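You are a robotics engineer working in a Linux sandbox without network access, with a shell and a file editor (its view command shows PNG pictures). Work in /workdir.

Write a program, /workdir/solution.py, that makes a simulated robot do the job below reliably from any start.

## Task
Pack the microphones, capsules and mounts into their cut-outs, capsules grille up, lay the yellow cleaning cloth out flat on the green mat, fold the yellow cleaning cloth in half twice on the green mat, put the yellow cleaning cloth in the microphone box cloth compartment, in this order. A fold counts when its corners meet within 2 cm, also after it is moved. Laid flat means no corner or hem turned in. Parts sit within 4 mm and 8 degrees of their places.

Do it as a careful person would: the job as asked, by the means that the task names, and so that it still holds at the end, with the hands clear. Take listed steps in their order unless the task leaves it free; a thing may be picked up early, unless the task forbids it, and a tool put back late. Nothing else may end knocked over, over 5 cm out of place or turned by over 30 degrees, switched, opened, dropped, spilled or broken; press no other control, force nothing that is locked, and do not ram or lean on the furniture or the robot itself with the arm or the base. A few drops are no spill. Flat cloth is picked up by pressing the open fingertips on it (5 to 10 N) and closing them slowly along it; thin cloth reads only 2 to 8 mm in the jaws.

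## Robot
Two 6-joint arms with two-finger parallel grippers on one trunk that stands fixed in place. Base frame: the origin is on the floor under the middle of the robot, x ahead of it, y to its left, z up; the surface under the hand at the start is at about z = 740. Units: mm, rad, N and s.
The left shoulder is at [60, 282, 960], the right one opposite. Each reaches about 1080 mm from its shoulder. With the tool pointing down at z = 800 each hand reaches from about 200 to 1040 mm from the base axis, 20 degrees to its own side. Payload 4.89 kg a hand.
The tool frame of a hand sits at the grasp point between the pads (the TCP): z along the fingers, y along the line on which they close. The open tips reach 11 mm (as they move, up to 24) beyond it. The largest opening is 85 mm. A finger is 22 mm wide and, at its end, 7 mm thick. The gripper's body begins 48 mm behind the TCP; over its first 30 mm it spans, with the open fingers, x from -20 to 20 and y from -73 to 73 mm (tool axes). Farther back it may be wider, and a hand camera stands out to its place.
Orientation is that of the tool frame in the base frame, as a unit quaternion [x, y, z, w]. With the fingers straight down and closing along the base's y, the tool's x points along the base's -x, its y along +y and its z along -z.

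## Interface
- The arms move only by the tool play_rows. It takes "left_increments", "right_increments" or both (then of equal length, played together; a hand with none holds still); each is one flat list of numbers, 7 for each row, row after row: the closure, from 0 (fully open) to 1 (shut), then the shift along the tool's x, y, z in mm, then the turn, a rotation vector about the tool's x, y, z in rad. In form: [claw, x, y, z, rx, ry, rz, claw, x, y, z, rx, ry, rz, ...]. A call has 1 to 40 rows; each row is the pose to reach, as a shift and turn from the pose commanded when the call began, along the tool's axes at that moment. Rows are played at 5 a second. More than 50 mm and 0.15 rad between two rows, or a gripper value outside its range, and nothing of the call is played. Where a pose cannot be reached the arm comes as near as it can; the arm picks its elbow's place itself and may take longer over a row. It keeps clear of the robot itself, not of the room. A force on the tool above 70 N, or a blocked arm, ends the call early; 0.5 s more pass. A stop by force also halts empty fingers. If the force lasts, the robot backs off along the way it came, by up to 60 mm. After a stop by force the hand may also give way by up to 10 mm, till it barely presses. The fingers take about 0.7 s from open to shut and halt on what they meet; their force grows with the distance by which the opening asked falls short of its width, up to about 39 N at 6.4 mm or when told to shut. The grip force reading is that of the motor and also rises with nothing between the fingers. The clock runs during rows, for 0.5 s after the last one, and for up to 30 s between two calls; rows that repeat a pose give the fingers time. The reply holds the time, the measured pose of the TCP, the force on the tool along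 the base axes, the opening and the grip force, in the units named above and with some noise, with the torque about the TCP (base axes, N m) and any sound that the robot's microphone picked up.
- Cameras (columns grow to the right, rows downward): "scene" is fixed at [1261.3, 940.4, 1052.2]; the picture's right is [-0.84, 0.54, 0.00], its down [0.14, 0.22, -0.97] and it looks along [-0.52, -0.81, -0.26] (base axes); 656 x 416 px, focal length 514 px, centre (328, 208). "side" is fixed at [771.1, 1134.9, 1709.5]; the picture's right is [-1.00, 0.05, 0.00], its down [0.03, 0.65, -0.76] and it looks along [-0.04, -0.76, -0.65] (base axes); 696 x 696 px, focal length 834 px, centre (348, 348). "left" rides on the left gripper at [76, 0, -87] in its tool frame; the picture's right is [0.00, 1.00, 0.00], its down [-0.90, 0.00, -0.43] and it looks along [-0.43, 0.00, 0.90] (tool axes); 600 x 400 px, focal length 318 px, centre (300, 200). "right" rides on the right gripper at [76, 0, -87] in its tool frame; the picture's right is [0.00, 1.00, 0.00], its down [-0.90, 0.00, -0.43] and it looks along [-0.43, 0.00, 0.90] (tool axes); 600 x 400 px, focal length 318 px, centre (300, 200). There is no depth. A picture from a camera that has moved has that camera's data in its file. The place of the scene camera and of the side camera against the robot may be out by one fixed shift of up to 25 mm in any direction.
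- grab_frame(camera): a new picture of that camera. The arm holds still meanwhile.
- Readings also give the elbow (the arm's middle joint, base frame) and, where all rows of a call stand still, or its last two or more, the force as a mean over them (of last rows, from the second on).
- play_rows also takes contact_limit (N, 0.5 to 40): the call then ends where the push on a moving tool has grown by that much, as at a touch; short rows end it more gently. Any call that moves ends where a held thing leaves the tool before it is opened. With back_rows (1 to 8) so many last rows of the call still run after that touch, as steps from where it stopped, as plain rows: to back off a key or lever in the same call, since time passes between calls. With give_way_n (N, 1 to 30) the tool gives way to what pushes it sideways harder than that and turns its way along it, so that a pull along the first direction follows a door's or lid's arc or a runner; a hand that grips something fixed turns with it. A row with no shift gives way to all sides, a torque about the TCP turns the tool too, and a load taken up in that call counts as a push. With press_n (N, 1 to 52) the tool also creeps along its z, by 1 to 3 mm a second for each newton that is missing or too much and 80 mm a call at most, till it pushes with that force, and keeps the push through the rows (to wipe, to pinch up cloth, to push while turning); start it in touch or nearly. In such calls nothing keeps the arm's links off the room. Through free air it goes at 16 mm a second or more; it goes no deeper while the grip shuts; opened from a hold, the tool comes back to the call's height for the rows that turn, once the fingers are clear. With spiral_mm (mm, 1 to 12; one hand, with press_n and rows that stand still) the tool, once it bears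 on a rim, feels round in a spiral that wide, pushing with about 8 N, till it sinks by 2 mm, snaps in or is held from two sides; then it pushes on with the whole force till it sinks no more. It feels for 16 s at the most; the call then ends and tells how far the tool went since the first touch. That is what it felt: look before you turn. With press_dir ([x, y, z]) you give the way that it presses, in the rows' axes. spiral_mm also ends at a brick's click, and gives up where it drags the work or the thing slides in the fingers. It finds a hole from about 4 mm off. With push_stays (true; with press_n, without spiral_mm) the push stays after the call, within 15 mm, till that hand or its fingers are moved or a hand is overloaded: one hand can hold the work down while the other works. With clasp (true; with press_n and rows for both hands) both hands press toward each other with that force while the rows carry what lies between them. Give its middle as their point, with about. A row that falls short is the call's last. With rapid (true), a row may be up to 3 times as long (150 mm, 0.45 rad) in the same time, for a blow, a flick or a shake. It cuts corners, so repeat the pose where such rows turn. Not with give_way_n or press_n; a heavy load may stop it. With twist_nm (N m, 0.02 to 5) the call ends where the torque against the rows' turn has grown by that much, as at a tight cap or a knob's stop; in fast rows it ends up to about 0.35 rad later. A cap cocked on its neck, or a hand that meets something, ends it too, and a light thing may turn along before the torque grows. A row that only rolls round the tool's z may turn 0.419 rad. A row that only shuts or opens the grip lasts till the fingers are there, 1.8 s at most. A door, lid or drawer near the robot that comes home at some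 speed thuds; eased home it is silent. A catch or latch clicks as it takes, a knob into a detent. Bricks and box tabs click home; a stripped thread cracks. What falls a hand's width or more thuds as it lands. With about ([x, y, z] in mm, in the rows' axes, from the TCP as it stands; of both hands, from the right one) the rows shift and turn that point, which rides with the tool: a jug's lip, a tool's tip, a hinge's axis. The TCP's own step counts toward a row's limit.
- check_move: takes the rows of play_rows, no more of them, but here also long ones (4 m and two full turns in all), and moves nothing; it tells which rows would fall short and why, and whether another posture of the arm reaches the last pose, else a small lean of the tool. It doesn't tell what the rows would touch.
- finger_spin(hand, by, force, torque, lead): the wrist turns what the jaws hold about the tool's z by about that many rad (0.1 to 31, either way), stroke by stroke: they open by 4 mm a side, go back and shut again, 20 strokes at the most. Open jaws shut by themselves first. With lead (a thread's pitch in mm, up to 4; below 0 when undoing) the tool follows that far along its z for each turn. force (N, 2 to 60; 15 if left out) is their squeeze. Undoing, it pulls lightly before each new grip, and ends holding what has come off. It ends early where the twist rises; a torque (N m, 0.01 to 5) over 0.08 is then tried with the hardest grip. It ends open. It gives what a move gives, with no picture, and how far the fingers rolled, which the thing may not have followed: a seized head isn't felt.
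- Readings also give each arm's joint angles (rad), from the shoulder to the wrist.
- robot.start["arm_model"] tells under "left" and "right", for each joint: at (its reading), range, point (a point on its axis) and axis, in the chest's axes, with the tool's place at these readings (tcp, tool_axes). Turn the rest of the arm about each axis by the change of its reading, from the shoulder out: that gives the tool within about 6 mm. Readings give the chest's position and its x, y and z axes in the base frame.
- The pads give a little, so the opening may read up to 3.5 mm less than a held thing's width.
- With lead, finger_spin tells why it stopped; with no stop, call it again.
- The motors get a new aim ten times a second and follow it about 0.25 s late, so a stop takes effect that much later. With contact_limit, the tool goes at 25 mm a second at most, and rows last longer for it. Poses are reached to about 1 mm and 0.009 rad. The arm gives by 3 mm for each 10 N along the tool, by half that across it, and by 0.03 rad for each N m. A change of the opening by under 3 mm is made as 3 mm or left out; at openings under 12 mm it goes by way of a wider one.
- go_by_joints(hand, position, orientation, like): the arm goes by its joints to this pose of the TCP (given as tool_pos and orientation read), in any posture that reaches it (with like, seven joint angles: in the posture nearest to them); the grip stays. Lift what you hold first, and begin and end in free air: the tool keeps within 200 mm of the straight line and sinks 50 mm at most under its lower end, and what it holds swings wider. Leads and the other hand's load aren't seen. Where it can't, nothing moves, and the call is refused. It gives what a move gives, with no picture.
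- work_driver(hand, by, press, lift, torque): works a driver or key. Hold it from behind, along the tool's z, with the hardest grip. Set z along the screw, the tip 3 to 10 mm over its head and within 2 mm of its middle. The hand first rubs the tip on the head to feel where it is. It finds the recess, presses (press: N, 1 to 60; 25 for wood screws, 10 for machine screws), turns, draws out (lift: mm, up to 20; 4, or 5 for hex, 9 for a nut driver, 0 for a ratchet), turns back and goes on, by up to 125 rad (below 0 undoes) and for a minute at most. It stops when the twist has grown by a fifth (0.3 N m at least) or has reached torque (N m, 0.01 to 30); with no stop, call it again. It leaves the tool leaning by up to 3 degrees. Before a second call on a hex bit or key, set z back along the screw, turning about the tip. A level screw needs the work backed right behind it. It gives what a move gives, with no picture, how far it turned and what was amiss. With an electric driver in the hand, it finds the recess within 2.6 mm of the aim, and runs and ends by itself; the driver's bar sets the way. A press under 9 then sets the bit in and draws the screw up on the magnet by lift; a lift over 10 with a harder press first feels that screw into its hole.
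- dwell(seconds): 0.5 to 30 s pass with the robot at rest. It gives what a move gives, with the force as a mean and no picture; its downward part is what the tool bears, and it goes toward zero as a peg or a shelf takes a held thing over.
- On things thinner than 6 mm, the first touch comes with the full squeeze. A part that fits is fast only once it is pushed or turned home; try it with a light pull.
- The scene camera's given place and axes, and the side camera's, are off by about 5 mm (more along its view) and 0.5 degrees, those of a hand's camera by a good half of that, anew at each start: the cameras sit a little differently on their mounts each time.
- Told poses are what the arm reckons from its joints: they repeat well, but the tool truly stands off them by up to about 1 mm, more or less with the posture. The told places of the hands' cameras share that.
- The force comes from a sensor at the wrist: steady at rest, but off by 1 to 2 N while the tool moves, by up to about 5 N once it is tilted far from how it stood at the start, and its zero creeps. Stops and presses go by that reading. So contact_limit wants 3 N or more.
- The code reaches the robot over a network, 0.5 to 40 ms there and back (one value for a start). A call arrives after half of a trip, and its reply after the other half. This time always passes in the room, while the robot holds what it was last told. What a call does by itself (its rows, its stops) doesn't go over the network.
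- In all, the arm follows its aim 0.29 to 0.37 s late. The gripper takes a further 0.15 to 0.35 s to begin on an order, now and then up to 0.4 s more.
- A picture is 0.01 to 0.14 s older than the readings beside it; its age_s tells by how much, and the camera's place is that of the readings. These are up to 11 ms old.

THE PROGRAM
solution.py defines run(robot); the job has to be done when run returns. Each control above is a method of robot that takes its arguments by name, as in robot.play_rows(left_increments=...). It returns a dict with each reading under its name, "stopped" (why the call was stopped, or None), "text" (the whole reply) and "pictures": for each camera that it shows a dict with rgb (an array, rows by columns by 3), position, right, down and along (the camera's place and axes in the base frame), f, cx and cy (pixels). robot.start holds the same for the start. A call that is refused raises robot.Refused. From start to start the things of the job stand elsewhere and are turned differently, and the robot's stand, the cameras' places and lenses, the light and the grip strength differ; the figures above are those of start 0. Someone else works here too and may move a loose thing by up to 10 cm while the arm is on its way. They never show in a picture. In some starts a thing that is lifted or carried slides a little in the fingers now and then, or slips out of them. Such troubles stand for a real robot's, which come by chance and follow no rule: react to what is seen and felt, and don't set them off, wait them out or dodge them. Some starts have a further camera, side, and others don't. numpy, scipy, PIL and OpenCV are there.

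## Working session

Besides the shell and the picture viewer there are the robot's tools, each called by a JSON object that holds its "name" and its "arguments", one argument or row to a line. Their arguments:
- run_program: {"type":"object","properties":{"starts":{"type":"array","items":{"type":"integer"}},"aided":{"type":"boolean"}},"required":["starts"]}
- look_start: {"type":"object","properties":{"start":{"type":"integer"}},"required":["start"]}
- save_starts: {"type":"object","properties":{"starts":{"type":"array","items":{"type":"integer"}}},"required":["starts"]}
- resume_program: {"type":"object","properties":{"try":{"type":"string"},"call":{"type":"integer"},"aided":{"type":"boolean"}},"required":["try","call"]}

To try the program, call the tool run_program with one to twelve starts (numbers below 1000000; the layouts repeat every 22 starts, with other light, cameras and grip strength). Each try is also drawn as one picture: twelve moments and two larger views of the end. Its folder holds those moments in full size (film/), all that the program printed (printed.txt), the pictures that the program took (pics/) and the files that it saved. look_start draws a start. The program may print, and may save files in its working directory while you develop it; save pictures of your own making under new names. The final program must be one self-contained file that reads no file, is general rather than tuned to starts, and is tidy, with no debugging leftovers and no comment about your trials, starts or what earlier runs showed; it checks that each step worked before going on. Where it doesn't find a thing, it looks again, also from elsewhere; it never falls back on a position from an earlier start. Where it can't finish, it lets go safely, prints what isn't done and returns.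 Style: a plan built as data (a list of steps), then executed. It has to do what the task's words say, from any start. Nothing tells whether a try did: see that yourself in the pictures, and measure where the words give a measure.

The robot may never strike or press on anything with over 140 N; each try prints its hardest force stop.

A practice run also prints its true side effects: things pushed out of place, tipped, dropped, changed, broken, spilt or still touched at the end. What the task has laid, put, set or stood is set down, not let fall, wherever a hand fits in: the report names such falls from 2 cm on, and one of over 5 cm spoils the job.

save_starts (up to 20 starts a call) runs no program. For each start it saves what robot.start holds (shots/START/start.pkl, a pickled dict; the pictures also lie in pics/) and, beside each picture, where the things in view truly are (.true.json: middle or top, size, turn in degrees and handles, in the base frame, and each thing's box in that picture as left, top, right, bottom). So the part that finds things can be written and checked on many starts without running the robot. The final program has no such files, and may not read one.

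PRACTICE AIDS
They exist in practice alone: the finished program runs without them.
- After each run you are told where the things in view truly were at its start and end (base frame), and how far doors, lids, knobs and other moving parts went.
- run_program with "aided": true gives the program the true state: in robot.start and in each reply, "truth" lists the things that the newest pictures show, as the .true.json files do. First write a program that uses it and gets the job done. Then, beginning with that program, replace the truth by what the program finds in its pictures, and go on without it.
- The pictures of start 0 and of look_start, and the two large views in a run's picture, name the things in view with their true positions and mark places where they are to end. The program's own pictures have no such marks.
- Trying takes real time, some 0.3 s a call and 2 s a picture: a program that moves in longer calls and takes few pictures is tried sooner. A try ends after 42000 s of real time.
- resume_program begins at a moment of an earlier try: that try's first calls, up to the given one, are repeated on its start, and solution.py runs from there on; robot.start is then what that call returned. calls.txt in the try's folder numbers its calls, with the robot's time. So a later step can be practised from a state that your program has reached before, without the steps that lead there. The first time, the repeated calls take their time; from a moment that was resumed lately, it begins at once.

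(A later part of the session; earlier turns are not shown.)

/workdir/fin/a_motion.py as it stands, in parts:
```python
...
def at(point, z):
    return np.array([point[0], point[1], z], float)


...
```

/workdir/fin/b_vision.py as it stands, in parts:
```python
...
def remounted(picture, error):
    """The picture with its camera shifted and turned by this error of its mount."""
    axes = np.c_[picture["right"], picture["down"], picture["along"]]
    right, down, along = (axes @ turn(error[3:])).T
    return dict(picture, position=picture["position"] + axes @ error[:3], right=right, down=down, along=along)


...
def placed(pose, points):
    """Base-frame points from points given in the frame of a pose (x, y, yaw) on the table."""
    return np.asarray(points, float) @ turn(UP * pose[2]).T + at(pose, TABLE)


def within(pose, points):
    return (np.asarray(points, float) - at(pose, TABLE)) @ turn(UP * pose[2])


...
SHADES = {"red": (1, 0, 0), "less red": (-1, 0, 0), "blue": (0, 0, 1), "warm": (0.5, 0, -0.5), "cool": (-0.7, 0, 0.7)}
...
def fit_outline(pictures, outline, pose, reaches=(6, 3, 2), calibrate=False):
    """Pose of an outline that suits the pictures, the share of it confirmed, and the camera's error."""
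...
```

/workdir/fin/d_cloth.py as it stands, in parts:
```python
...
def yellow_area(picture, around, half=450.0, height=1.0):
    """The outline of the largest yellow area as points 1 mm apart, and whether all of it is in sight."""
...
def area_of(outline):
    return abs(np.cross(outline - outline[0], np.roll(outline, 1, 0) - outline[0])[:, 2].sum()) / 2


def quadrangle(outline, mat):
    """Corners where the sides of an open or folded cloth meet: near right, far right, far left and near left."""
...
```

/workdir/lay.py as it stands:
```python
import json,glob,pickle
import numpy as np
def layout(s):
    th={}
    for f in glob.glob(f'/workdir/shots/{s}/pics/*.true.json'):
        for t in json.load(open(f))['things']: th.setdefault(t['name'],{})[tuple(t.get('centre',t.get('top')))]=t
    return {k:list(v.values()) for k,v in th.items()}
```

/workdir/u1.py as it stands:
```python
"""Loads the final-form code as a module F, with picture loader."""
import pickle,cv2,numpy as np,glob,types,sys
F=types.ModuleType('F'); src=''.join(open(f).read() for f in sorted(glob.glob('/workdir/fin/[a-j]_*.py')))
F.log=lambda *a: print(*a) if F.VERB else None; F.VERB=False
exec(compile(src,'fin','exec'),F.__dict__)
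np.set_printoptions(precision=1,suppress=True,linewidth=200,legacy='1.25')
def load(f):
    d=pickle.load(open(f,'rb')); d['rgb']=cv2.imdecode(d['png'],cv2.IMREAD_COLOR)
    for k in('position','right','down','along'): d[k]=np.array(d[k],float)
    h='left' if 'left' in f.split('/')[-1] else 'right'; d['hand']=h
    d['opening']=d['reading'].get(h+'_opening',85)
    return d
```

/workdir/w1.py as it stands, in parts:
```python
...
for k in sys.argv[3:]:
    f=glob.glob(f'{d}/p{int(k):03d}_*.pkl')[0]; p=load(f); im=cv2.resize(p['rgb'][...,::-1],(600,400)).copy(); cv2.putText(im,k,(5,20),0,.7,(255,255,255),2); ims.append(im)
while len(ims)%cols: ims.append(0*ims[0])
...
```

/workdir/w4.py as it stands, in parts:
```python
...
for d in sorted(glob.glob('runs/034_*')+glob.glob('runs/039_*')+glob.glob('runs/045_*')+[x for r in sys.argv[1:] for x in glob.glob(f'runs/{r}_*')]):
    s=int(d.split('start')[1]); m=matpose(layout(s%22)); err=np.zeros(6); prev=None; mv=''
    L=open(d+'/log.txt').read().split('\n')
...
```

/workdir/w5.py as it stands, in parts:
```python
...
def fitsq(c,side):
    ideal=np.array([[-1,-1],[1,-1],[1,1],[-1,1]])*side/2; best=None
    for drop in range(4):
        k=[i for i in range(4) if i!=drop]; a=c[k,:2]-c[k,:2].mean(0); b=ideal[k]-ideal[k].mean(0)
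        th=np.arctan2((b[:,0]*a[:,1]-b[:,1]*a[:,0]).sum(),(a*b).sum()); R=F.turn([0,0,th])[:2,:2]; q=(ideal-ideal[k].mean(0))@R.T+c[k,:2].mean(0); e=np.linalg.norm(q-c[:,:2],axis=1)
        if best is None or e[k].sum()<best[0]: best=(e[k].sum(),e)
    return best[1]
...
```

```bash
cd /workdir; grep -E "^(STAGE|SPREAD|DRAW|VARIANT|LOST|Trace|WIDTH|PEEK (hang|open))" runs/047_start2283/log.txt | cut -c1-330
```

```text
STAGE {'name': 'look', 'pic': 1, 't': 442.6, 'true': [[130.0, -43.0, 7.0], [116.0, -42.0, 9.0], [-169.0, -42.0, 4.0], [-164.0, -47.0, 1.0]], 'open': 0.5, 'top': 9.0, 'spread': 298.0, 'spread3': 298.0, 'area': 0.533, 'quad': [[-168.0, -191.0], [135.0, -190.0], [132.0, -40.0], [-168.0, -41.0]], 'gaps': [1.6, 2.1, 0.6, 1.7]}
SPREAD 1 -90 [([-170.0, -41.0], 0.96, 45), ([136.0, -41.0], 0.94, -45)]
WIDTH 246 [1.9, 1.6]
VARIANT 0.0
PEEK hang 2 [[-100.0, -136.0, 333.0], [-94.0, -141.0, 356.0], [-84.0, 106.0, 336.0], [-71.0, 16.0, 129.0]] sp 277.0 [[-101.0, 110.0, 347.0], [-99.0, -136.0, 346.0]] [1.9, 1.6]
PEEK hang 3 [[-100.0, -136.0, 333.0], [-93.0, -140.0, 356.0], [-84.0, 106.0, 336.0], [-71.0, 16.0, 129.0]] sp 276.0 [[-101.0, 110.0, 347.0], [-99.0, -136.0, 346.0]] [1.9, 1.6]
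PEEK open 8 [[97.0, -153.0, 1.0], [128.0, -145.0, 3.0], [121.0, 143.0, 1.0], [-135.0, 4.0, 14.0]] sp 302.0 [[113.0, 126.0, 30.0], [116.0, -162.0, 32.0]] [55.7, 56.3]
PEEK open 9 [[97.0, -153.0, 1.0], [128.0, -145.0, 3.0], [121.0, 143.0, 1.0], [-135.0, 4.0, 14.0]] sp 302.0 [[113.0, 126.0, 30.0], [116.0, -162.0, 32.0]] [55.7, 56.3]
STAGE {'name': 'look', 'pic': 10, 't': 481.6, 'true': [[97.0, -153.0, 1.0], [128.0, -145.0, 3.0], [121.0, 143.0, 1.0], [-135.0, 4.0, 14.0]], 'open': 0.6, 'top': 42.0, 'spread': 302.0, 'spread3': 302.0, 'area': 0.635, 'quad': [[-87.0, -134.0], [133.0, -157.0], [129.0, 151.0], [-125.0, 48.0]], 'gaps': [38.8, 8.5, 9.3, 12.5]}
SPREAD -1 -61 [([-137.0, 6.0], 0.92, -45), ([133.0, -147.0], 0.73, 45)]
WIDTH 247 [1.9, 1.9]
VARIANT 20.0
PEEK hang 11 [[-5.0, -16.0, 146.0], [34.0, -146.0, 333.0], [144.0, -19.0, 151.0], [39.0, 129.0, 341.0]] sp 275.0 [[45.0, 111.0, 349.0], [46.0, -136.0, 350.0]] [1.9, 1.9]
PEEK hang 12 [[-5.0, -16.0, 145.0], [34.0, -146.0, 333.0], [144.0, -19.0, 151.0], [39.0, 129.0, 341.0]] sp 275.0 [[45.0, 111.0, 349.0], [46.0, -136.0, 350.0]] [1.9, 1.9]
PEEK open 19 [[-79.0, -74.0, 1.0], [-140.0, -198.0, 1.0], [63.0, -9.0, 1.0], [-146.0, 169.0, 3.0]] sp 367.0 [[-145.0, 132.0, 27.0], [-140.0, -162.0, 27.0]] [54.4, 57.3]
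PEEK open 20 [[-79.0, -74.0, 1.0], [-140.0, -198.0, 1.0], [63.0, -9.0, 1.0], [-146.0, 169.0, 3.0]] sp 367.0 [[-145.0, 132.0, 27.0], [-140.0, -162.0, 27.0]] [54.4, 57.3]
STAGE {'name': 'look', 'pic': 21, 't': 561.8, 'true': [[-79.0, -74.0, 1.0], [-140.0, -198.0, 1.0], [63.0, -9.0, 1.0], [-146.0, 169.0, 3.0]], 'open': 0.49, 'top': 28.0, 'spread': 367.0, 'spread3': 367.0, 'area': 0.503, 'quad': [[-167.0, 59.0], [-139.0, -227.0], [70.0, -9.0], [-147.0, 182.0]], 'gaps': [-0.7, 27.6, 4.7, 12.8]}
SPREAD 1 48 [([69.0, -12.0], 0.88, 22), ([-140.0, -201.0], 0.47, -45)]
WIDTH 207 [1.9, 1.9]
VARIANT 0.0
PEEK hang 22 [[-146.0, -176.0, 117.0], [-92.0, -134.0, 319.0], [-108.0, 79.0, 326.0], [-164.0, 88.0, 97.0]] sp 332.0 [[-109.0, 74.0, 341.0], [-92.0, -133.0, 341.0]] [1.9, 1.9]
PEEK hang 23 [[-145.0, -175.0, 117.0], [-92.0, -134.0, 319.0], [-108.0, 79.0, 326.0], [-165.0, 88.0, 97.0]] sp 331.0 [[-109.0, 74.0, 341.0], [-92.0, -133.0, 341.0]] [1.9, 1.9]
PEEK open 28 [[-154.0, -198.0, 10.0], [117.0, -190.0, 3.0], [121.0, 95.0, 1.0], [-174.0, 88.0, 5.0]] sp 402.0 [[108.0, 95.0, 28.0], [109.0, -163.0, 27.0]] [57.3, 57.3]
PEEK open 29 [[-154.0, -198.0, 10.0], [117.0, -190.0, 3.0], [121.0, 95.0, 1.0], [-174.0, 88.0, 5.0]] sp 402.0 [[108.0, 95.0, 28.0], [109.0, -163.0, 27.0]] [57.3, 57.3]
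STAGE {'name': 'look', 'pic': 30, 't': 600.1, 'true': [[-154.0, -198.0, 10.0], [117.0, -190.0, 3.0], [121.0, 95.0, 1.0], [-174.0, 88.0, 5.0]], 'open': 0.96, 'top': 12.0, 'spread': 402.0, 'spread3': 402.0, 'area': 1.0, 'quad': [[-152.0, -198.0], [129.0, -196.0], [124.0, 103.0], [-174.0, 93.0]], 'gaps': [-1.5, 7.6, 6.4, 5.4]}
SPREAD 1 89 [([127.0, -194.0], 0.03, 45), ([-152.0, -198.0], 0.95, -45)]
WIDTH 212 [1.9, 1.9]
VARIANT 20.0
PEEK hang 31 [[-79.0, -147.0, 335.0], [-94.0, 86.0, 337.0], [-125.0, 119.0, 99.0], [-122.0, -170.0, 90.0]] sp 359.0 [[-98.0, 75.0, 347.0], [-102.0, -136.0, 346.0]] [1.9, 1.9]
PEEK hang 32 [[-79.0, -147.0, 335.0], [-94.0, 86.0, 337.0], [-126.0, 120.0, 99.0], [-123.0, -170.0, 90.0]] sp 359.0 [[-98.0, 75.0, 347.0], [-102.0, -136.0, 346.0]] [1.9, 1.9]
PEEK open 39 [[138.0, -184.0, 5.0], [116.0, 108.0, 4.0], [-171.0, 90.0, 1.0], [-152.0, -202.0, 5.0]] sp 413.0 [[112.0, 98.0, 28.0], [110.0, -166.0, 29.0]] [57.3, 57.3]
PEEK open 40 [[138.0, -184.0, 5.0], [116.0, 108.0, 4.0], [-171.0, 90.0, 1.0], [-152.0, -202.0, 5.0]] sp 413.0 [[112.0, 98.0, 28.0], [110.0, -166.0, 29.0]] [57.3, 57.3]
STAGE {'name': 'look', 'pic': 41, 't': 640.4, 'true': [[138.0, -184.0, 5.0], [116.0, 108.0, 4.0], [-171.0, 90.0, 1.0], [-152.0, -202.0, 5.0]], 'open': 0.98, 'top': 9.0, 'spread': 413.0, 'spread3': 413.0, 'area': 1.032, 'quad': [[-157.0, -204.0], [141.0, -185.0], [119.0, 111.0], [-176.0, 92.0]], 'gaps': [5.9, 0.3, 2.4, 6.1]}
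SPREAD 1 87 [([141.0, -185.0], 1.0, 22), ([-157.0, -203.0], 0.19, -45)]
WIDTH 222 [1.6, 1.6]
VARIANT 0.0
PEEK hang 42 [[-82.0, 88.0, 341.0], [-113.0, 113.0, 59.0], [-82.0, -164.0, 60.0], [-70.0, -153.0, 336.0]] sp 386.0 [[-106.0, 85.0, 338.0], [-92.0, -137.0, 339.0]] [1.6, 1.6]
PEEK hang 43 [[-82.0, 88.0, 341.0], [-113.0, 112.0, 60.0], [-81.0, -163.0, 60.0], [-70.0, -153.0, 336.0]] sp 385.0 [[-106.0, 85.0, 338.0], [-92.0, -137.0, 339.0]] [1.6, 1.6]
PEEK open 48 [[126.0, 101.0, 5.0], [-162.0, 100.0, 6.0], [-151.0, -191.0, 1.0], [137.0, -182.0, 3.0]] sp 411.0 [[102.0, 97.0, 31.0], [110.0, -156.0, 33.0]] [56.3, 56.0]
PEEK open 49 [[126.0, 101.0, 5.0], [-162.0, 100.0, 6.0], [-151.0, -191.0, 1.0], [137.0, -182.0, 3.0]] sp 411.0 [[102.0, 97.0, 31.0], [110.0, -156.0, 33.0]] [56.3, 56.0]
STAGE {'name': 'look', 'pic': 50, 't': 679.3, 'true': [[126.0, 101.0, 5.0], [-162.0, 100.0, 6.0], [-151.0, -191.0, 1.0], [137.0, -182.0, 3.0]], 'open': 0.97, 'top': 10.0, 'spread': 411.0, 'spread3': 411.0, 'area': 1.021, 'quad': [[-154.0, -196.0], [144.0, -182.0], [127.0, 109.0], [-165.0, 102.0]], 'gaps': [6.8, 1.9, 3.6, 3.9]}
SPREAD 1 88 [([144.0, -182.0], 1.0, 45), ([-153.0, -195.0], 0.08, -45)]
WIDTH 213 [1.9, 1.9]
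VARIANT 20.0
PEEK hang 51 [[-145.0, 78.0, 76.0], [-105.0, -175.0, 108.0], [-79.0, -136.0, 329.0], [-93.0, 79.0, 333.0]] sp 339.0 [[-101.0, 76.0, 347.0], [-102.0, -137.0, 346.0]] [1.9, 1.9]
PEEK hang 52 [[-146.0, 77.0, 77.0], [-105.0, -175.0, 108.0], [-79.0, -136.0, 329.0], [-93.0, 79.0, 333.0]] sp 339.0 [[-101.0, 76.0, 347.0], [-102.0, -137.0, 346.0]] [1.9, 1.9]
PEEK open 59 [[-164.0, 103.0, 5.0], [-154.0, -187.0, 4.0], [140.0, -177.0, 1.0], [126.0, 110.0, 2.0]] sp 413.0 [[115.0, 98.0, 28.0], [109.0, -166.0, 29.0]] [57.0, 57.3]
PEEK open 60 [[-164.0, 103.0, 5.0], [-154.0, -187.0, 4.0], [140.0, -177.0, 1.0], [126.0, 110.0, 2.0]] sp 413.0 [[115.0, 98.0, 28.0], [109.0, -166.0, 29.0]] [57.0, 57.3]
STAGE {'name': 'look', 'pic': 61, 't': 720.2, 'true': [[-164.0, 103.0, 5.0], [-154.0, -187.0, 4.0], [140.0, -177.0, 1.0], [126.0, 110.0, 2.0]], 'open': 0.97, 'top': 8.0, 'spread': 413.0, 'spread3': 413.0, 'area': 1.024, 'quad': [[-156.0, -193.0], [142.0, -177.0], [124.0, 112.0], [-169.0, 106.0]], 'gaps': [5.1, -0.2, -2.6, 7.1]}
SPREAD 1 87 [([142.0, -177.0], 1.0, 45), ([-156.0, -193.0], 0.35, -45)]
WIDTH 215 [1.6, 1.9]
VARIANT 0.0
PEEK hang 62 [[-110.0, -190.0, 97.0], [-89.0, -146.0, 332.0], [-93.0, 91.0, 337.0], [-116.0, 98.0, 84.0]] sp 369.0 [[-100.0, 79.0, 345.0], [-102.0, -136.0, 345.0]] [1.6, 1.9]
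PEEK hang 63 [[-110.0, -190.0, 97.0], [-89.0, -146.0, 332.0], [-93.0, 89.0, 337.0], [-116.0, 98.0, 84.0]] sp 368.0 [[-100.0, 79.0, 345.0], [-102.0, -136.0, 345.0]] [1.6, 1.9]
PEEK open 68 [[-160.0, -194.0, 6.0], [128.0, -185.0, 4.0], [120.0, 104.0, 1.0], [-175.0, 98.0, 2.0]] sp 414.0 [[112.0, 102.0, 29.0], [109.0, -166.0, 29.0]] [54.4, 54.7]
PEEK open 69 [[-160.0, -194.0, 6.0], [128.0, -185.0, 4.0], [120.0, 104.0, 1.0], [-175.0, 98.0, 2.0]] sp 414.0 [[112.0, 102.0, 29.0], [109.0, -166.0, 29.0]] [54.4, 54.7]
STAGE {'name': 'look', 'pic': 70, 't': 764.0, 'true': [[-160.0, -194.0, 6.0], [128.0, -185.0, 4.0], [120.0, 104.0, 1.0], [-175.0, 98.0, 2.0]], 'open': 0.99, 'top': 7.0, 'spread': 414.0, 'spread3': 414.0, 'area': 1.032, 'quad': [[-163.0, -202.0], [130.0, -186.0], [121.0, 109.0], [-175.0, 99.0]], 'gaps': [6.8, -2.1, 3.4, 4.0]}
SPREAD 1 87 [([130.0, -186.0], 0.99, 22), ([-162.0, -200.0], 0.08, -45)]
WIDTH 218 [1.9, 1.9]
VARIANT 20.0
PEEK hang 71 [[-73.0, -143.0, 323.0], [-98.0, 86.0, 328.0], [-130.0, 98.0, 79.0], [-91.0, -171.0, 96.0]] sp 347.0 [[-107.0, 80.0, 339.0], [-93.0, -138.0, 339.0]] [1.9, 1.9]
PEEK hang 72 [[-73.0, -143.0, 323.0], [-98.0, 86.0, 328.0], [-130.0, 98.0, 79.0], [-92.0, -172.0, 96.0]] sp 347.0 [[-107.0, 80.0, 339.0], [-93.0, -138.0, 339.0]] [1.9, 1.9]
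PEEK open 79 [[133.0, -183.0, 3.0], [123.0, 105.0, 2.0], [-166.0, 106.0, 1.0], [-157.0, -187.0, 2.0]] sp 416.0 [[105.0, 92.0, 30.0], [110.0, -158.0, 32.0]] [56.0, 56.0]
PEEK open 80 [[133.0, -183.0, 3.0], [123.0, 105.0, 2.0], [-166.0, 106.0, 1.0], [-157.0, -187.0, 2.0]] sp 416.0 [[105.0, 92.0, 30.0], [110.0, -158.0, 32.0]] [56.0, 56.0]
STAGE {'name': 'look', 'pic': 81, 't': 804.0, 'true': [[133.0, -183.0, 3.0], [123.0, 105.0, 2.0], [-166.0, 106.0, 1.0], [-157.0, -187.0, 2.0]], 'open': 0.97, 'top': 8.0, 'spread': 416.0, 'spread3': 416.0, 'area': 1.029, 'quad': [[-158.0, -188.0], [137.0, -182.0], [127.0, 111.0], [-172.0, 109.0]], 'gaps': [3.1, -0.9, 4.5, 8.3]}
SPREAD 1 89 [([137.0, -182.0], 1.0, 45), ([-158.0, -188.0], 0.87, -45)]
WIDTH 215 [1.6, 1.9]
VARIANT 0.0
PEEK hang 82 [[-91.0, 89.0, 338.0], [-136.0, 101.0, 90.0], [-97.0, -175.0, 91.0], [-77.0, -140.0, 333.0]] sp 362.0 [[-100.0, 78.0, 345.0], [-102.0, -137.0, 347.0]] [1.6, 1.9]
PEEK hang 83 [[-91.0, 89.0, 339.0], [-136.0, 101.0, 90.0], [-98.0, -176.0, 91.0], [-77.0, -140.0, 333.0]] sp 363.0 [[-100.0, 78.0, 345.0], [-102.0, -137.0, 347.0]] [1.6, 1.9]
PEEK open 88 [[118.0, 100.0, 4.0], [-170.0, 87.0, 3.0], [-155.0, -205.0, 1.0], [133.0, -192.0, 2.0]] sp 412.0 [[111.0, 103.0, 28.0], [110.0, -166.0, 29.0]] [54.4, 57.3]
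PEEK open 89 [[118.0, 100.0, 4.0], [-170.0, 87.0, 3.0], [-155.0, -205.0, 1.0], [133.0, -192.0, 2.0]] sp 412.0 [[111.0, 103.0, 28.0], [110.0, -166.0, 29.0]] [54.4, 57.3]
STAGE {'name': 'look', 'pic': 90, 't': 847.0, 'true': [[118.0, 100.0, 4.0], [-170.0, 87.0, 3.0], [-155.0, -205.0, 1.0], [133.0, -192.0, 2.0]], 'open': 0.98, 'top': 7.0, 'spread': 412.0, 'spread3': 412.0, 'area': 1.03, 'quad': [[-158.0, -205.0], [138.0, -191.0], [120.0, 106.0], [-176.0, 90.0]], 'gaps': [4.8, -0.3, 2.4, 7.3]}
```

```bash
cd /workdir; cat > w6.py <<'E'
"""crops round the fingertips: w6.py RUNDIR cols k..."""
from u1 import *
d=sys.argv[1]; cols=int(sys.argv[2]); ims=[]
for k in sys.argv[3:]:
    f=glob.glob(f'{d}/p{int(k):03d}_*.pkl')[0]; p=load(f); im=cv2.resize(p['rgb'][110:350,130:470,::-1],None,fx=.9,fy=.9).copy(); cv2.putText(im,k+p['hand'][0],(5,20),0,.7,(255,255,255),2); ims.append(im)
while len(ims)%cols: ims.append(0*ims[0])
cv2.imwrite('v/a.jpg',np.vstack([np.hstack(ims[i:i+cols]) for i in range(0,len(ims),cols)]),[1,88])
E
python3 w6.py runs/047_start2283 6 24 26 28 25 27 29  44 46 48 45 47 49  64 66 68 65 67 69  84 86 88 85 87 89  33 35 37 34 36 38 53 55 57 54 56 58
```

```text
(no output)
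```

View /workdir/v/a.jpg

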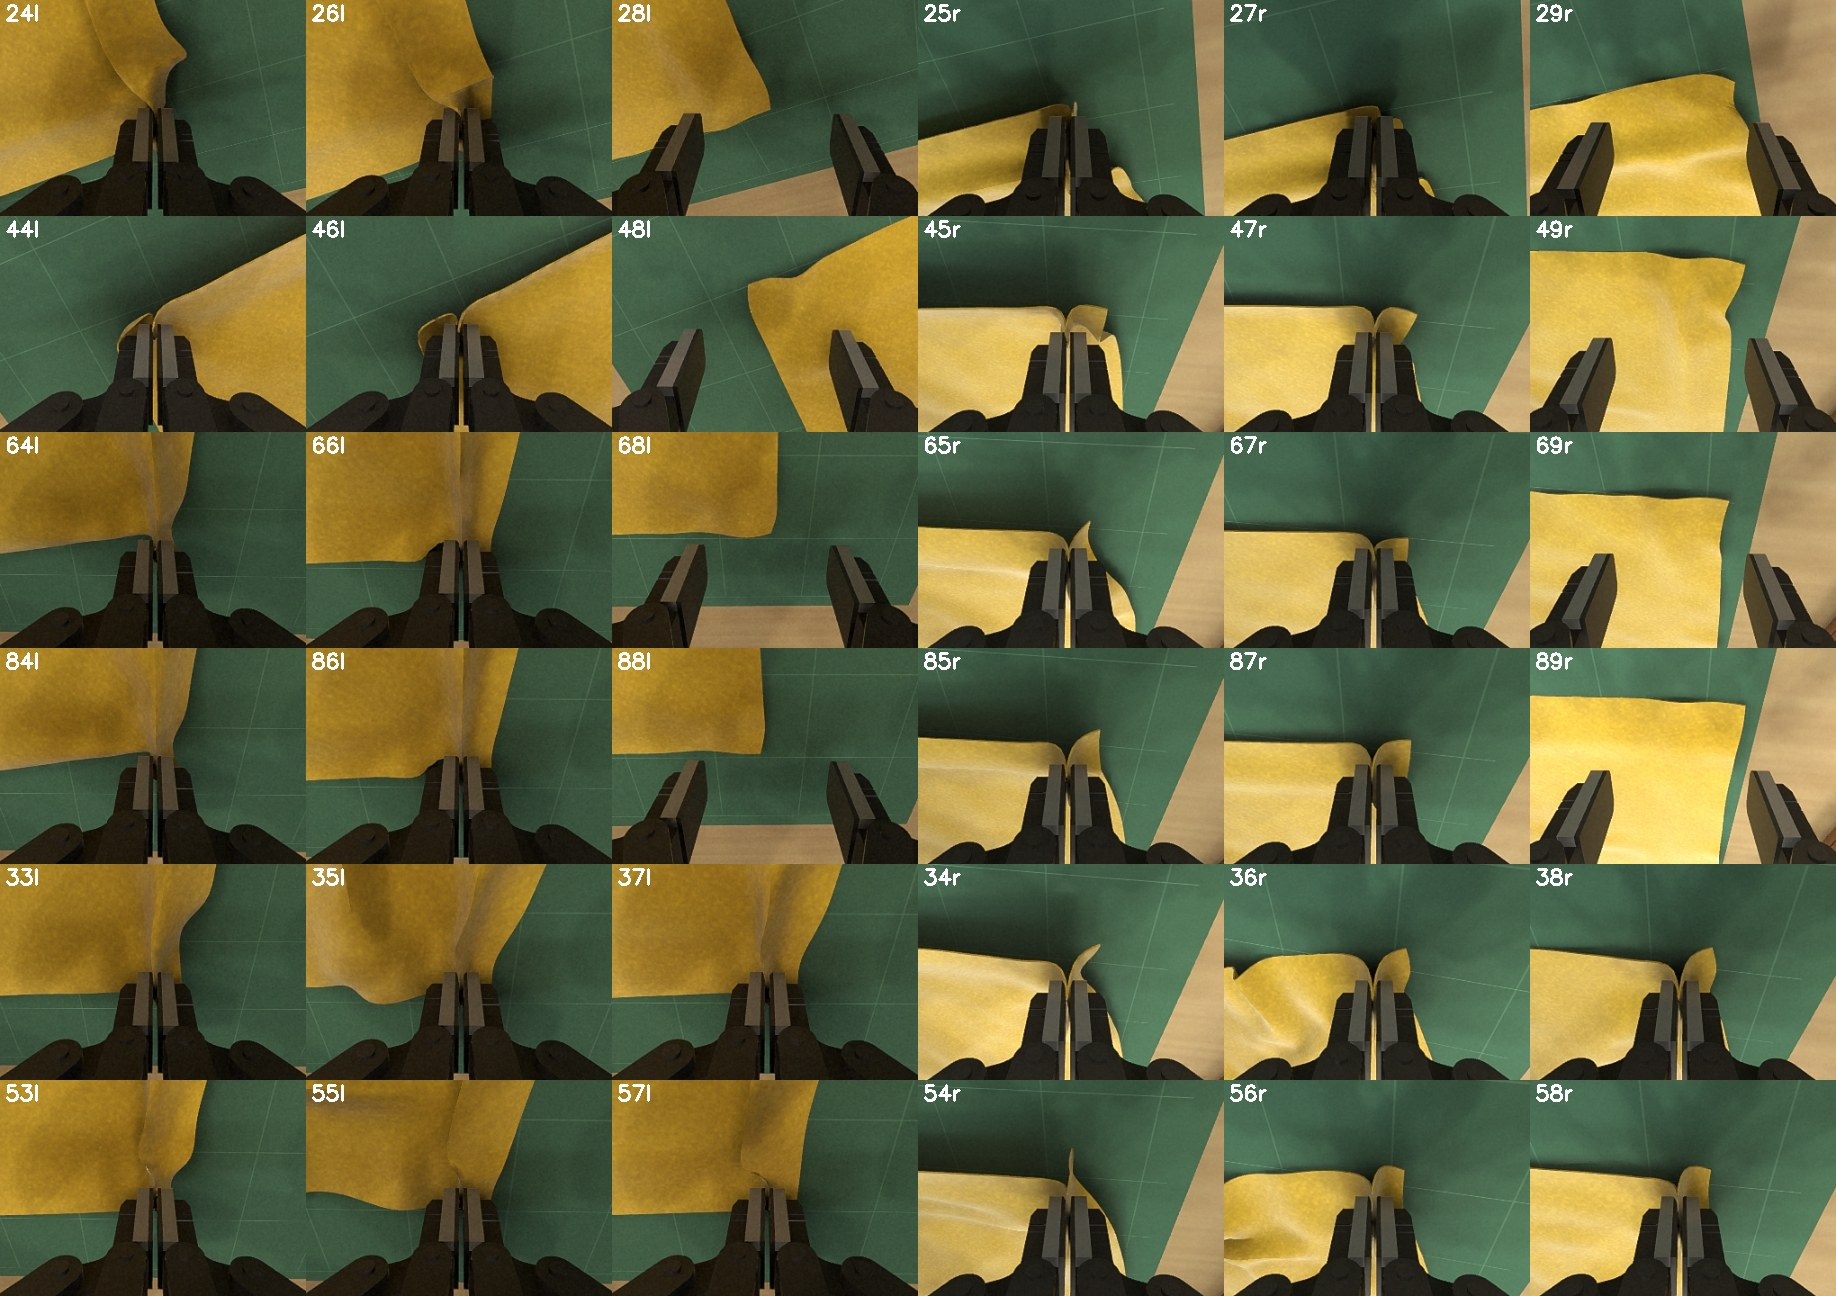

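```bash
cd /workdir; sed -i "s/err=np.zeros(6); prev=None/err=np.r_[-1.5,.4,1.3,np.radians([-.17,.04,-.3])]; prev=None/" w4.py; python3 w4.py 047; cat > w7.py <<'E'
from w5 import *
rows=[]
for d in D:
    o=d['outline']; A=F.area_of(o)/292**2
    if A<.995: continue
    q=d['q']; tips=np.array([o[((o-k.point)@k.out).argmax()] for k in q])
    es=fitsq(tips,293); L=np.linalg.norm(tips-np.roll(tips,-1,0),axis=1)
    # bluntness: width of the outline 6 mm behind the tip
    bl=[np.ptp(o[(o-t)@k.out>-6]@np.cross(F.UP,k.out)) for t,k in zip(tips,q)]
    # largest dent of the outline from its hull
    hull=cv2.convexHull(np.float32(o[:,:2])); dent=max(cv2.pointPolygonTest(hull,tuple(map(float,p[:2])),True) for p in o[::3])
    rows.append((d['e'].max(),f"{d['run']} {d['s']} {d['pic']} e {d['e']} A {A:.3f} es {es} L {L} bl {np.array(bl)} dent {dent:.0f} g {max(k.gap for k in q):.0f} Lq {min(k.lengths[0] for k in q):.0f}",A,es.max(),L.min(),max(bl),max(k.gap for k in q),min(k.lengths[0] for k in q),dent))
rows.sort()
for r in rows: 
    if r[6]<12.5: print(r[1])
E
python3 w7.py
```

```text
181
045 2269 64 e [0. 0. 0. 4.] A 1.019 es [1. 2. 1. 4.] L [292. 291. 291. 291.] bl [15. 18. 17. 20.] dent 8 g 5 Lq 292
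039 2212 51 e [1. 1. 1. 5.] A 1.024 es [3. 3. 1. 8.] L [287. 294. 285. 289.] bl [14. 19. 20. 24.] dent 5 g 12 Lq 292
047 2283 90 e [2. 2. 5. 0.] A 1.030 es [3. 0. 1. 1.] L [290. 292. 292. 292.] bl [21. 18. 21. 18.] dent 4 g 8 Lq 296
039 2202 59 e [5. 1. 1. 2.] A 1.033 es [1. 2. 4. 2.] L [291. 289. 289. 290.] bl [19. 17. 20. 20.] dent 4 g 7 Lq 295
047 2283 41 e [1. 1. 5. 0.] A 1.032 es [2. 2. 8. 1.] L [289. 297. 286. 293.] bl [18. 17. 18. 20.] dent 4 g 6 Lq 295
045 2274 58 e [5. 2. 2. 2.] A 1.019 es [2. 4. 3. 2.] L [288. 290. 289. 290.] bl [17. 17. 19. 17.] dent 4 g 7 Lq 290
045 2267 59 e [1. 1. 5. 1.] A 1.026 es [2. 1. 6. 1.] L [291. 290. 287. 295.] bl [19. 20. 17. 14.] dent 6 g 6 Lq 294
045 2275 47 e [0. 2. 2. 5.] A 1.030 es [0. 5. 2. 2.] L [293. 289. 289. 292.] bl [17. 18. 19. 18.] dent 3 g 9 Lq 289
047 2283 70 e [3. 2. 5. 1.] A 1.032 es [1. 1. 6. 1.] L [291. 288. 294. 295.] bl [19. 15. 23. 18.] dent 7 g 7 Lq 293
047 2283 61 e [1. 1. 5. 1.] A 1.023 es [1. 0. 3. 1.] L [293. 290. 293. 292.] bl [16. 16. 16. 21.] dent 7 g 7 Lq 291
039 2212 60 e [2. 2. 6. 2.] A 1.030 es [0. 1. 9. 1.] L [295. 285. 293. 294.] bl [19. 20. 19. 18.] dent 5 g 5 Lq 293
034 2004 54 e [4. 2. 3. 7.] A 1.017 es [2. 1. 2. 6.] L [291. 291. 285. 291.] bl [18. 15. 19. 16.] dent 5 g 6 Lq 292
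034 2004 47 e [2. 2. 7. 1.] A 1.026 es [ 4. 10.  4.  1.] L [300. 290. 290. 289.] bl [18. 16. 18. 16.] dent 3 g 4 Lq 292
045 2277 53 e [1. 7. 2. 3.] A 1.020 es [1. 2. 2. 8.] L [292. 289. 287. 291.] bl [18. 17. 18. 18.] dent 6 g 6 Lq 287
047 2283 81 e [3. 2. 8. 2.] A 1.029 es [2. 2. 7. 2.] L [291. 288. 292. 295.] bl [17. 16. 17. 21.] dent 4 g 8 Lq 293
034 2002 53 e [2. 8. 4. 2.] A 1.011 es [3. 9. 2. 1.] L [286. 285. 291. 289.] bl [20. 16. 17. 15.] dent 5 g 7 Lq 292
034 2021 46 e [2. 2. 0. 8.] A 1.025 es [3. 2. 1. 8.] L [288. 292. 292. 284.] bl [18. 19. 16. 21.] dent 3 g 10 Lq 293
034 2002 54 e [1. 3. 8. 3.] A 1.012 es [3. 7. 3. 3.] L [294. 286. 288. 289.] bl [20. 17. 16. 15.] dent 12 g 8 Lq 283
039 2212 52 e [4. 3. 9. 3.] A 1.033 es [ 4.  3. 10.  3.] L [290. 290. 287. 290.] bl [23. 18. 18. 18.] dent 3 g 10 Lq 296
039 2200 56 e [1. 9. 1. 1.] A 1.039 es [ 1.  1. 12.  2.] L [293. 281. 297. 292.] bl [16. 19. 26. 18.] dent 5 g 6 Lq 294
039 2202 46 e [2. 2. 2. 9.] A 1.028 es [ 0.  1.  1. 11.] L [294. 292. 281. 291.] bl [19. 18. 18. 20.] dent 3 g 7 Lq 291
039 2219 55 e [1. 9. 3. 3.] A 1.034 es [2. 1. 6. 1.] L [296. 291. 286. 294.] bl [15. 17. 18. 18.] dent 5 g 7 Lq 295
045 2275 45 e [2. 9. 0. 2.] A 1.020 es [ 3. 10.  1.  2.] L [284. 286. 294. 288.] bl [14. 21. 19. 19.] dent 5 g 10 Lq 292
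034 2016 61 e [9. 5. 3. 3.] A 1.009 es [8. 4. 3. 5.] L [283. 287. 286. 290.] bl [31. 22. 16. 21.] dent 7 g 11 Lq 291
034 2004 50 e [2. 2. 4. 9.] A 1.021 es [2. 3. 4. 7.] L [296. 288. 285. 291.] bl [16. 19. 19. 16.] dent 5 g 5 Lq 291
034 2009 105 e [ 4.  4.  3. 10.] A 1.013 es [ 2.  4.  3. 11.] L [290. 289. 292. 285.] bl [14. 18. 15. 15.] dent 5 g 7 Lq 291
045 2286 69 e [ 1.  2. 10.  2.] A 1.016 es [1. 3. 9. 2.] L [290. 289. 283. 293.] bl [19. 16. 27. 17.] dent 8 g 6 Lq 287
039 2207 48 e [10.  3.  3.  0.] A 1.009 es [8. 3. 4. 2.] L [285. 287. 289. 291.] bl [19. 19. 20. 21.] dent 5 g 9 Lq 288
045 2282 58 e [ 1.  1. 10.  2.] A 1.037 es [2. 1. 8. 1.] L [294. 288. 285. 294.] bl [21. 21. 26. 19.] dent 4 g 7 Lq 295
045 2276 52 e [ 2. 10.  3.  4.] A 1.017 es [2. 3. 1. 7.] L [289. 291. 287. 293.] bl [19. 17. 20. 21.] dent 8 g 6 Lq 289
034 2016 47 e [ 1. 11.  2.  3.] A 1.008 es [ 1. 13.  2.  2.] L [296. 280. 289. 291.] bl [14. 17. 17. 19.] dent 9 g 7 Lq 289
039 2200 44 e [ 3.  0.  2. 11.] A 1.012 es [ 0.  1.  1. 12.] L [293. 292. 285. 285.] bl [14. 17. 15. 18.] dent 3 g 6 Lq 289
047 2283 50 e [ 2.  3. 11.  1.] A 1.021 es [2. 2. 7. 1.] L [289. 287. 290. 292.] bl [22. 17. 20. 16.] dent 6 g 8 Lq 292
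034 2012 52 e [ 5.  3. 11.  2.] A 1.023 es [4. 3. 9. 1.] L [287. 288. 288. 292.] bl [20. 20. 15. 16.] dent 4 g 9 Lq 294
034 2009 106 e [ 3. 11.  3.  5.] A 1.015 es [ 2.  4.  3. 11.] L [296. 286. 283. 291.] bl [14. 17. 20. 15.] dent 5 g 6 Lq 287
039 2218 51 e [ 1.  1. 11.  1.] A 1.033 es [2. 1. 8. 2.] L [295. 287. 286. 290.] bl [20. 21. 21. 20.] dent 4 g 7 Lq 295
034 2012 56 e [ 4.  2. 11.  2.] A 1.023 es [8. 0. 3. 3.] L [288. 293. 288. 287.] bl [21. 17. 17. 19.] dent 5 g 8 Lq 289
034 2004 49 e [ 1. 12.  2.  2.] A 1.015 es [ 1. 11.  0.  1.] L [293. 282. 293. 294.] bl [17. 18. 11. 17.] dent 9 g 6 Lq 287
045 2287 59 e [ 4. 12.  1.  5.] A 1.022 es [ 3. 11.  1.  4.] L [284. 289. 293. 287.] bl [16. 19. 18. 22.] dent 7 g 10 Lq 293
034 2004 48 e [ 3.  3. 12.  3.] A 1.012 es [ 2. 16.  2.  2.] L [295. 275. 294. 293.] bl [15. 15. 11. 17.] dent 6 g 7 Lq 285
034 2007 58 e [ 2.  3. 12.  4.] A 1.010 es [1. 4. 9. 4.] L [288. 285. 283. 290.] bl [16. 20. 21. 15.] dent 5 g 7 Lq 288
034 2014 61 e [ 1.  2.  3. 13.] A 1.023 es [ 1.  3.  3. 10.] L [292. 288. 286. 285.] bl [22. 18. 19. 31.] dent 5 g 11 Lq 292
034 2014 60 e [ 2.  0.  1. 13.] A 1.029 es [ 0.  1.  1. 12.] L [293. 295. 282. 290.] bl [21. 16. 18. 31.] dent 5 g 11 Lq 296
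045 2287 48 e [ 6.  2. 14.  4.] A 1.017 es [ 6.  3. 16.  3.] L [288. 279. 293. 286.] bl [27. 22. 17. 18.] dent 5 g 11 Lq 291
034 2016 62 e [ 3.  4. 15.  6.] A 1.003 es [ 3.  7. 16.  4.] L [284. 285. 274. 291.] bl [30. 21. 20. 21.] dent 7 g 12 Lq 289
045 2279 106 e [ 4.  3. 15.  3.] A 1.017 es [ 3.  2. 16.  2.] L [295. 294. 275. 296.] bl [17. 19. 18. 23.] dent 5 g 6 Lq 277
034 2016 59 e [ 2.  2.  2. 15.] A 1.019 es [ 2.  2.  2. 14.] L [292. 294. 283. 288.] bl [16. 16. 17. 31.] dent 4 g 10 Lq 289
034 2009 107 e [ 2.  1. 15.  1.] A 1.017 es [ 3.  4. 14.  1.] L [287. 279. 288. 294.] bl [16. 19. 18. 20.] dent 3 g 8 Lq 289
045 2286 56 e [16.  5.  4.  1.] A 1.009 es [ 5.  5. 12.  1.] L [283. 281. 293. 292.] bl [17. 23. 21. 17.] dent 7 g 6 Lq 289
045 2283 47 e [ 1. 16.  2.  3.] A 1.018 es [ 1. 12.  2.  3.] L [294. 282. 289. 291.] bl [13. 18. 19. 16.] dent 8 g 8 Lq 291
034 2012 51 e [ 3. 16.  3.  6.] A 1.009 es [ 2. 17.  1.  3.] L [294. 277. 292. 289.] bl [13. 17. 11. 20.] dent 8 g 8 Lq 292
039 2212 53 e [16.  5.  7.  3.] A 1.022 es [ 6.  5. 14.  1.] L [282. 280. 289. 290.] bl [23. 19. 18. 19.] dent 3 g 12 Lq 292
034 2002 59 e [ 1.  3.  2. 16.] A 1.016 es [ 1.  1.  1. 17.] L [292. 291. 277. 287.] bl [17. 23. 19. 15.] dent 6 g 11 Lq 290
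034 2022 52 e [16.  3.  2.  2.] A 1.013 es [14.  2.  2.  1.] L [279. 289. 295. 295.] bl [17. 21. 16. 17.] dent 7 g 6 Lq 289
045 2286 57 e [ 3.  6. 16.  5.] A 1.009 es [ 3.  6. 17.  5.] L [290. 272. 284. 295.] bl [17. 20. 25. 19.] dent 6 g 8 Lq 283
047 2283 30 e [18.  8.  3.  5.] A 1.001 es [12.  6.  3.  4.] L [278. 287. 295. 285.] bl [15. 21. 19. 17.] dent 4 g 7 Lq 281
039 2220 57 e [18.  0.  4.  4.] A 1.021 es [14.  1.  4.  3.] L [287. 291. 286. 281.] bl [26. 18. 19. 21.] dent 5 g 12 Lq 293
034 2002 47 e [ 2. 18.  1.  3.] A 1.007 es [ 2. 16.  2.  3.] L [286. 281. 290. 291.] bl [16. 21. 15. 18.] dent 9 g 7 Lq 287
034 2012 50 e [ 3. 19.  3.  6.] A 1.011 es [ 3. 21.  1.  3.] L [295. 272. 292. 287.] bl [13. 18. 14. 20.] dent 7 g 8 Lq 292
039 2214 51 e [ 2.  2. 19.  4.] A 1.023 es [ 2.  2. 15.  4.] L [293. 276. 293. 289.] bl [20. 20. 35. 17.] dent 7 g 9 Lq 291
039 2220 65 e [ 7.  5. 19.  3.] A 1.006 es [ 6.  4. 20.  2.] L [284. 290. 276. 291.] bl [20. 17. 19. 19.] dent 10 g 9 Lq 291
039 2220 63 e [ 3.  1. 20.  2.] A 1.012 es [ 3.  1. 20.  3.] L [292. 280. 280. 287.] bl [17. 21. 25. 18.] dent 8 g 12 Lq 292
034 2022 51 e [ 1. 21.  0.  1.] A 1.006 es [ 3. 17.  1.  2.] L [276. 287. 292. 288.] bl [13. 21. 19. 20.] dent 8 g 8 Lq 289
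045 2282 52 e [ 5. 21.  4.  3.] A 1.028 es [ 4. 12.  4.  1.] L [278. 291. 290. 288.] bl [23. 31. 21. 19.] dent 3 g 10 Lq 292
034 2003 54 e [ 1.  3. 22.  4.] A 1.012 es [ 1.  2. 14.  3.] L [291. 288. 278. 290.] bl [21. 22. 18. 17.] dent 8 g 7 Lq 288
039 2220 62 e [ 4.  2. 23.  2.] A 1.006 es [ 8.  6. 18.  3.] L [280. 281. 283. 287.] bl [17. 25. 22. 19.] dent 7 g 11 Lq 292
045 2282 53 e [ 2.  1. 24.  2.] A 1.033 es [ 2.  1. 16.  1.] L [291. 293. 278. 290.] bl [19. 22. 36. 20.] dent 4 g 10 Lq 292
045 2287 55 e [24.  5.  3.  6.] A 1.006 es [18.  3.  4.  5.] L [277. 288. 285. 281.] bl [32. 15. 18. 17.] dent 5 g 12 Lq 293
045 2279 107 e [ 2.  2. 25.  3.] A 1.005 es [ 1.  3. 21.  3.] L [291. 274. 277. 293.] bl [21. 22. 34. 18.] dent 8 g 12 Lq 284
045 2282 57 e [ 9. 26. 10.  4.] A 1.012 es [14.  7.  6.  2.] L [278. 280. 291. 292.] bl [22. 35. 21. 19.] dent 20 g 11 Lq 285
045 2287 50 e [ 3. 27.  4.  5.] A 1.013 es [ 1. 14.  4.  5.] L [283. 286. 285. 294.] bl [16. 30. 17. 17.] dent 6 g 11 Lq 290
045 2287 60 e [ 3.  5. 27.  3.] A 1.001 es [ 1.  5. 29.  5.] L [289. 261. 285. 289.] bl [21. 17. 20. 19.] dent 7 g 11 Lq 279
034 2022 50 e [ 1. 30.  1.  2.] A 0.996 es [ 3. 25.  1.  2.] L [269. 283. 291. 288.] bl [12. 28. 20. 17.] dent 11 g 9 Lq 286
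045 2275 50 e [ 1.  2. 32.  1.] A 1.011 es [ 0.  1. 20.  0.] L [292. 273. 295. 293.] bl [18. 16. 23. 16.] dent 5 g 8 Lq 284
039 2212 50 e [ 4.  4. 37.  1.] A 1.014 es [ 6.  5. 21.  2.] L [282. 291. 273. 294.] bl [21. 22. 22. 15.] dent 9 g 11 Lq 289
039 2200 46 e [ 3.  2. 48.  2.] A 0.996 es [ 2.  2. 37.  2.] L [290. 257. 292. 294.] bl [19. 18. 22. 17.] dent 12 g 10 Lq 276
```

```bash
cd /workdir; cat > w8.py <<'E'
from u1 import *
err=np.r_[-1.5,.4,1.3,np.radians([-.17,.04,-.3])]; mat=np.r_[845.7,278.3,np.radians(-45)]
a,b=(F.remounted(load(f'runs/046_start2283/p00{k}_left.pkl'),err) for k in(2,5)); a['opening']=85
o,_=F.yellow_area(a,F.placed(mat,[-90,-115,0]),height=3.)
q=F.quadrangle(o,mat); c=q[2].point; print(F.within(mat,c))
for shift in ([0,0,0],[7,9,0],[-8,5,0],[10,-12,0]):
  oo=o+shift; cc=c+shift
  n=np.cross(np.roll(oo,-4,0)-np.roll(oo,4,0),F.UP); n/=np.linalg.norm(n,axis=1,keepdims=True)
  n*=np.sign(((oo-oo.mean(0))*n).sum())
  d=np.linalg.norm(oo-cc,axis=1); k=np.flatnonzero((d>14)&(d<100))[::6]
  out=np.array([(*(oo[i]-cc)[:2],*n[i,:2],3,3,*F.SHADES['less red']) for i in k])
  pose,share,_=F.fit_outline([b],out,np.r_[cc[:2],0.],(20,8,4,3)); print(len(k),share,(F.within(mat,F.at(pose,740))-F.within(mat,c))[:2],np.degrees(pose[2]))
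n=np.cross(np.roll(o,-4,0)-np.roll(o,4,0),F.UP); print(((o-o.mean(0))*n).sum())
E
python3 w8.py
```

```text
[ 60.2 -40.1   0. ]
29 0.6666666666666666 [ 0.9 -3.8] -2.864731947014118
29 0.6666666666666666 [ 0.9 -3.7] -2.834956044428089
29 0.6666666666666666 [ 0.9 -3.8] -2.8851849537734546
29 0.7333333333333333 [17.1 -5.5] -3.8768689771267453
697708.9633074438
```

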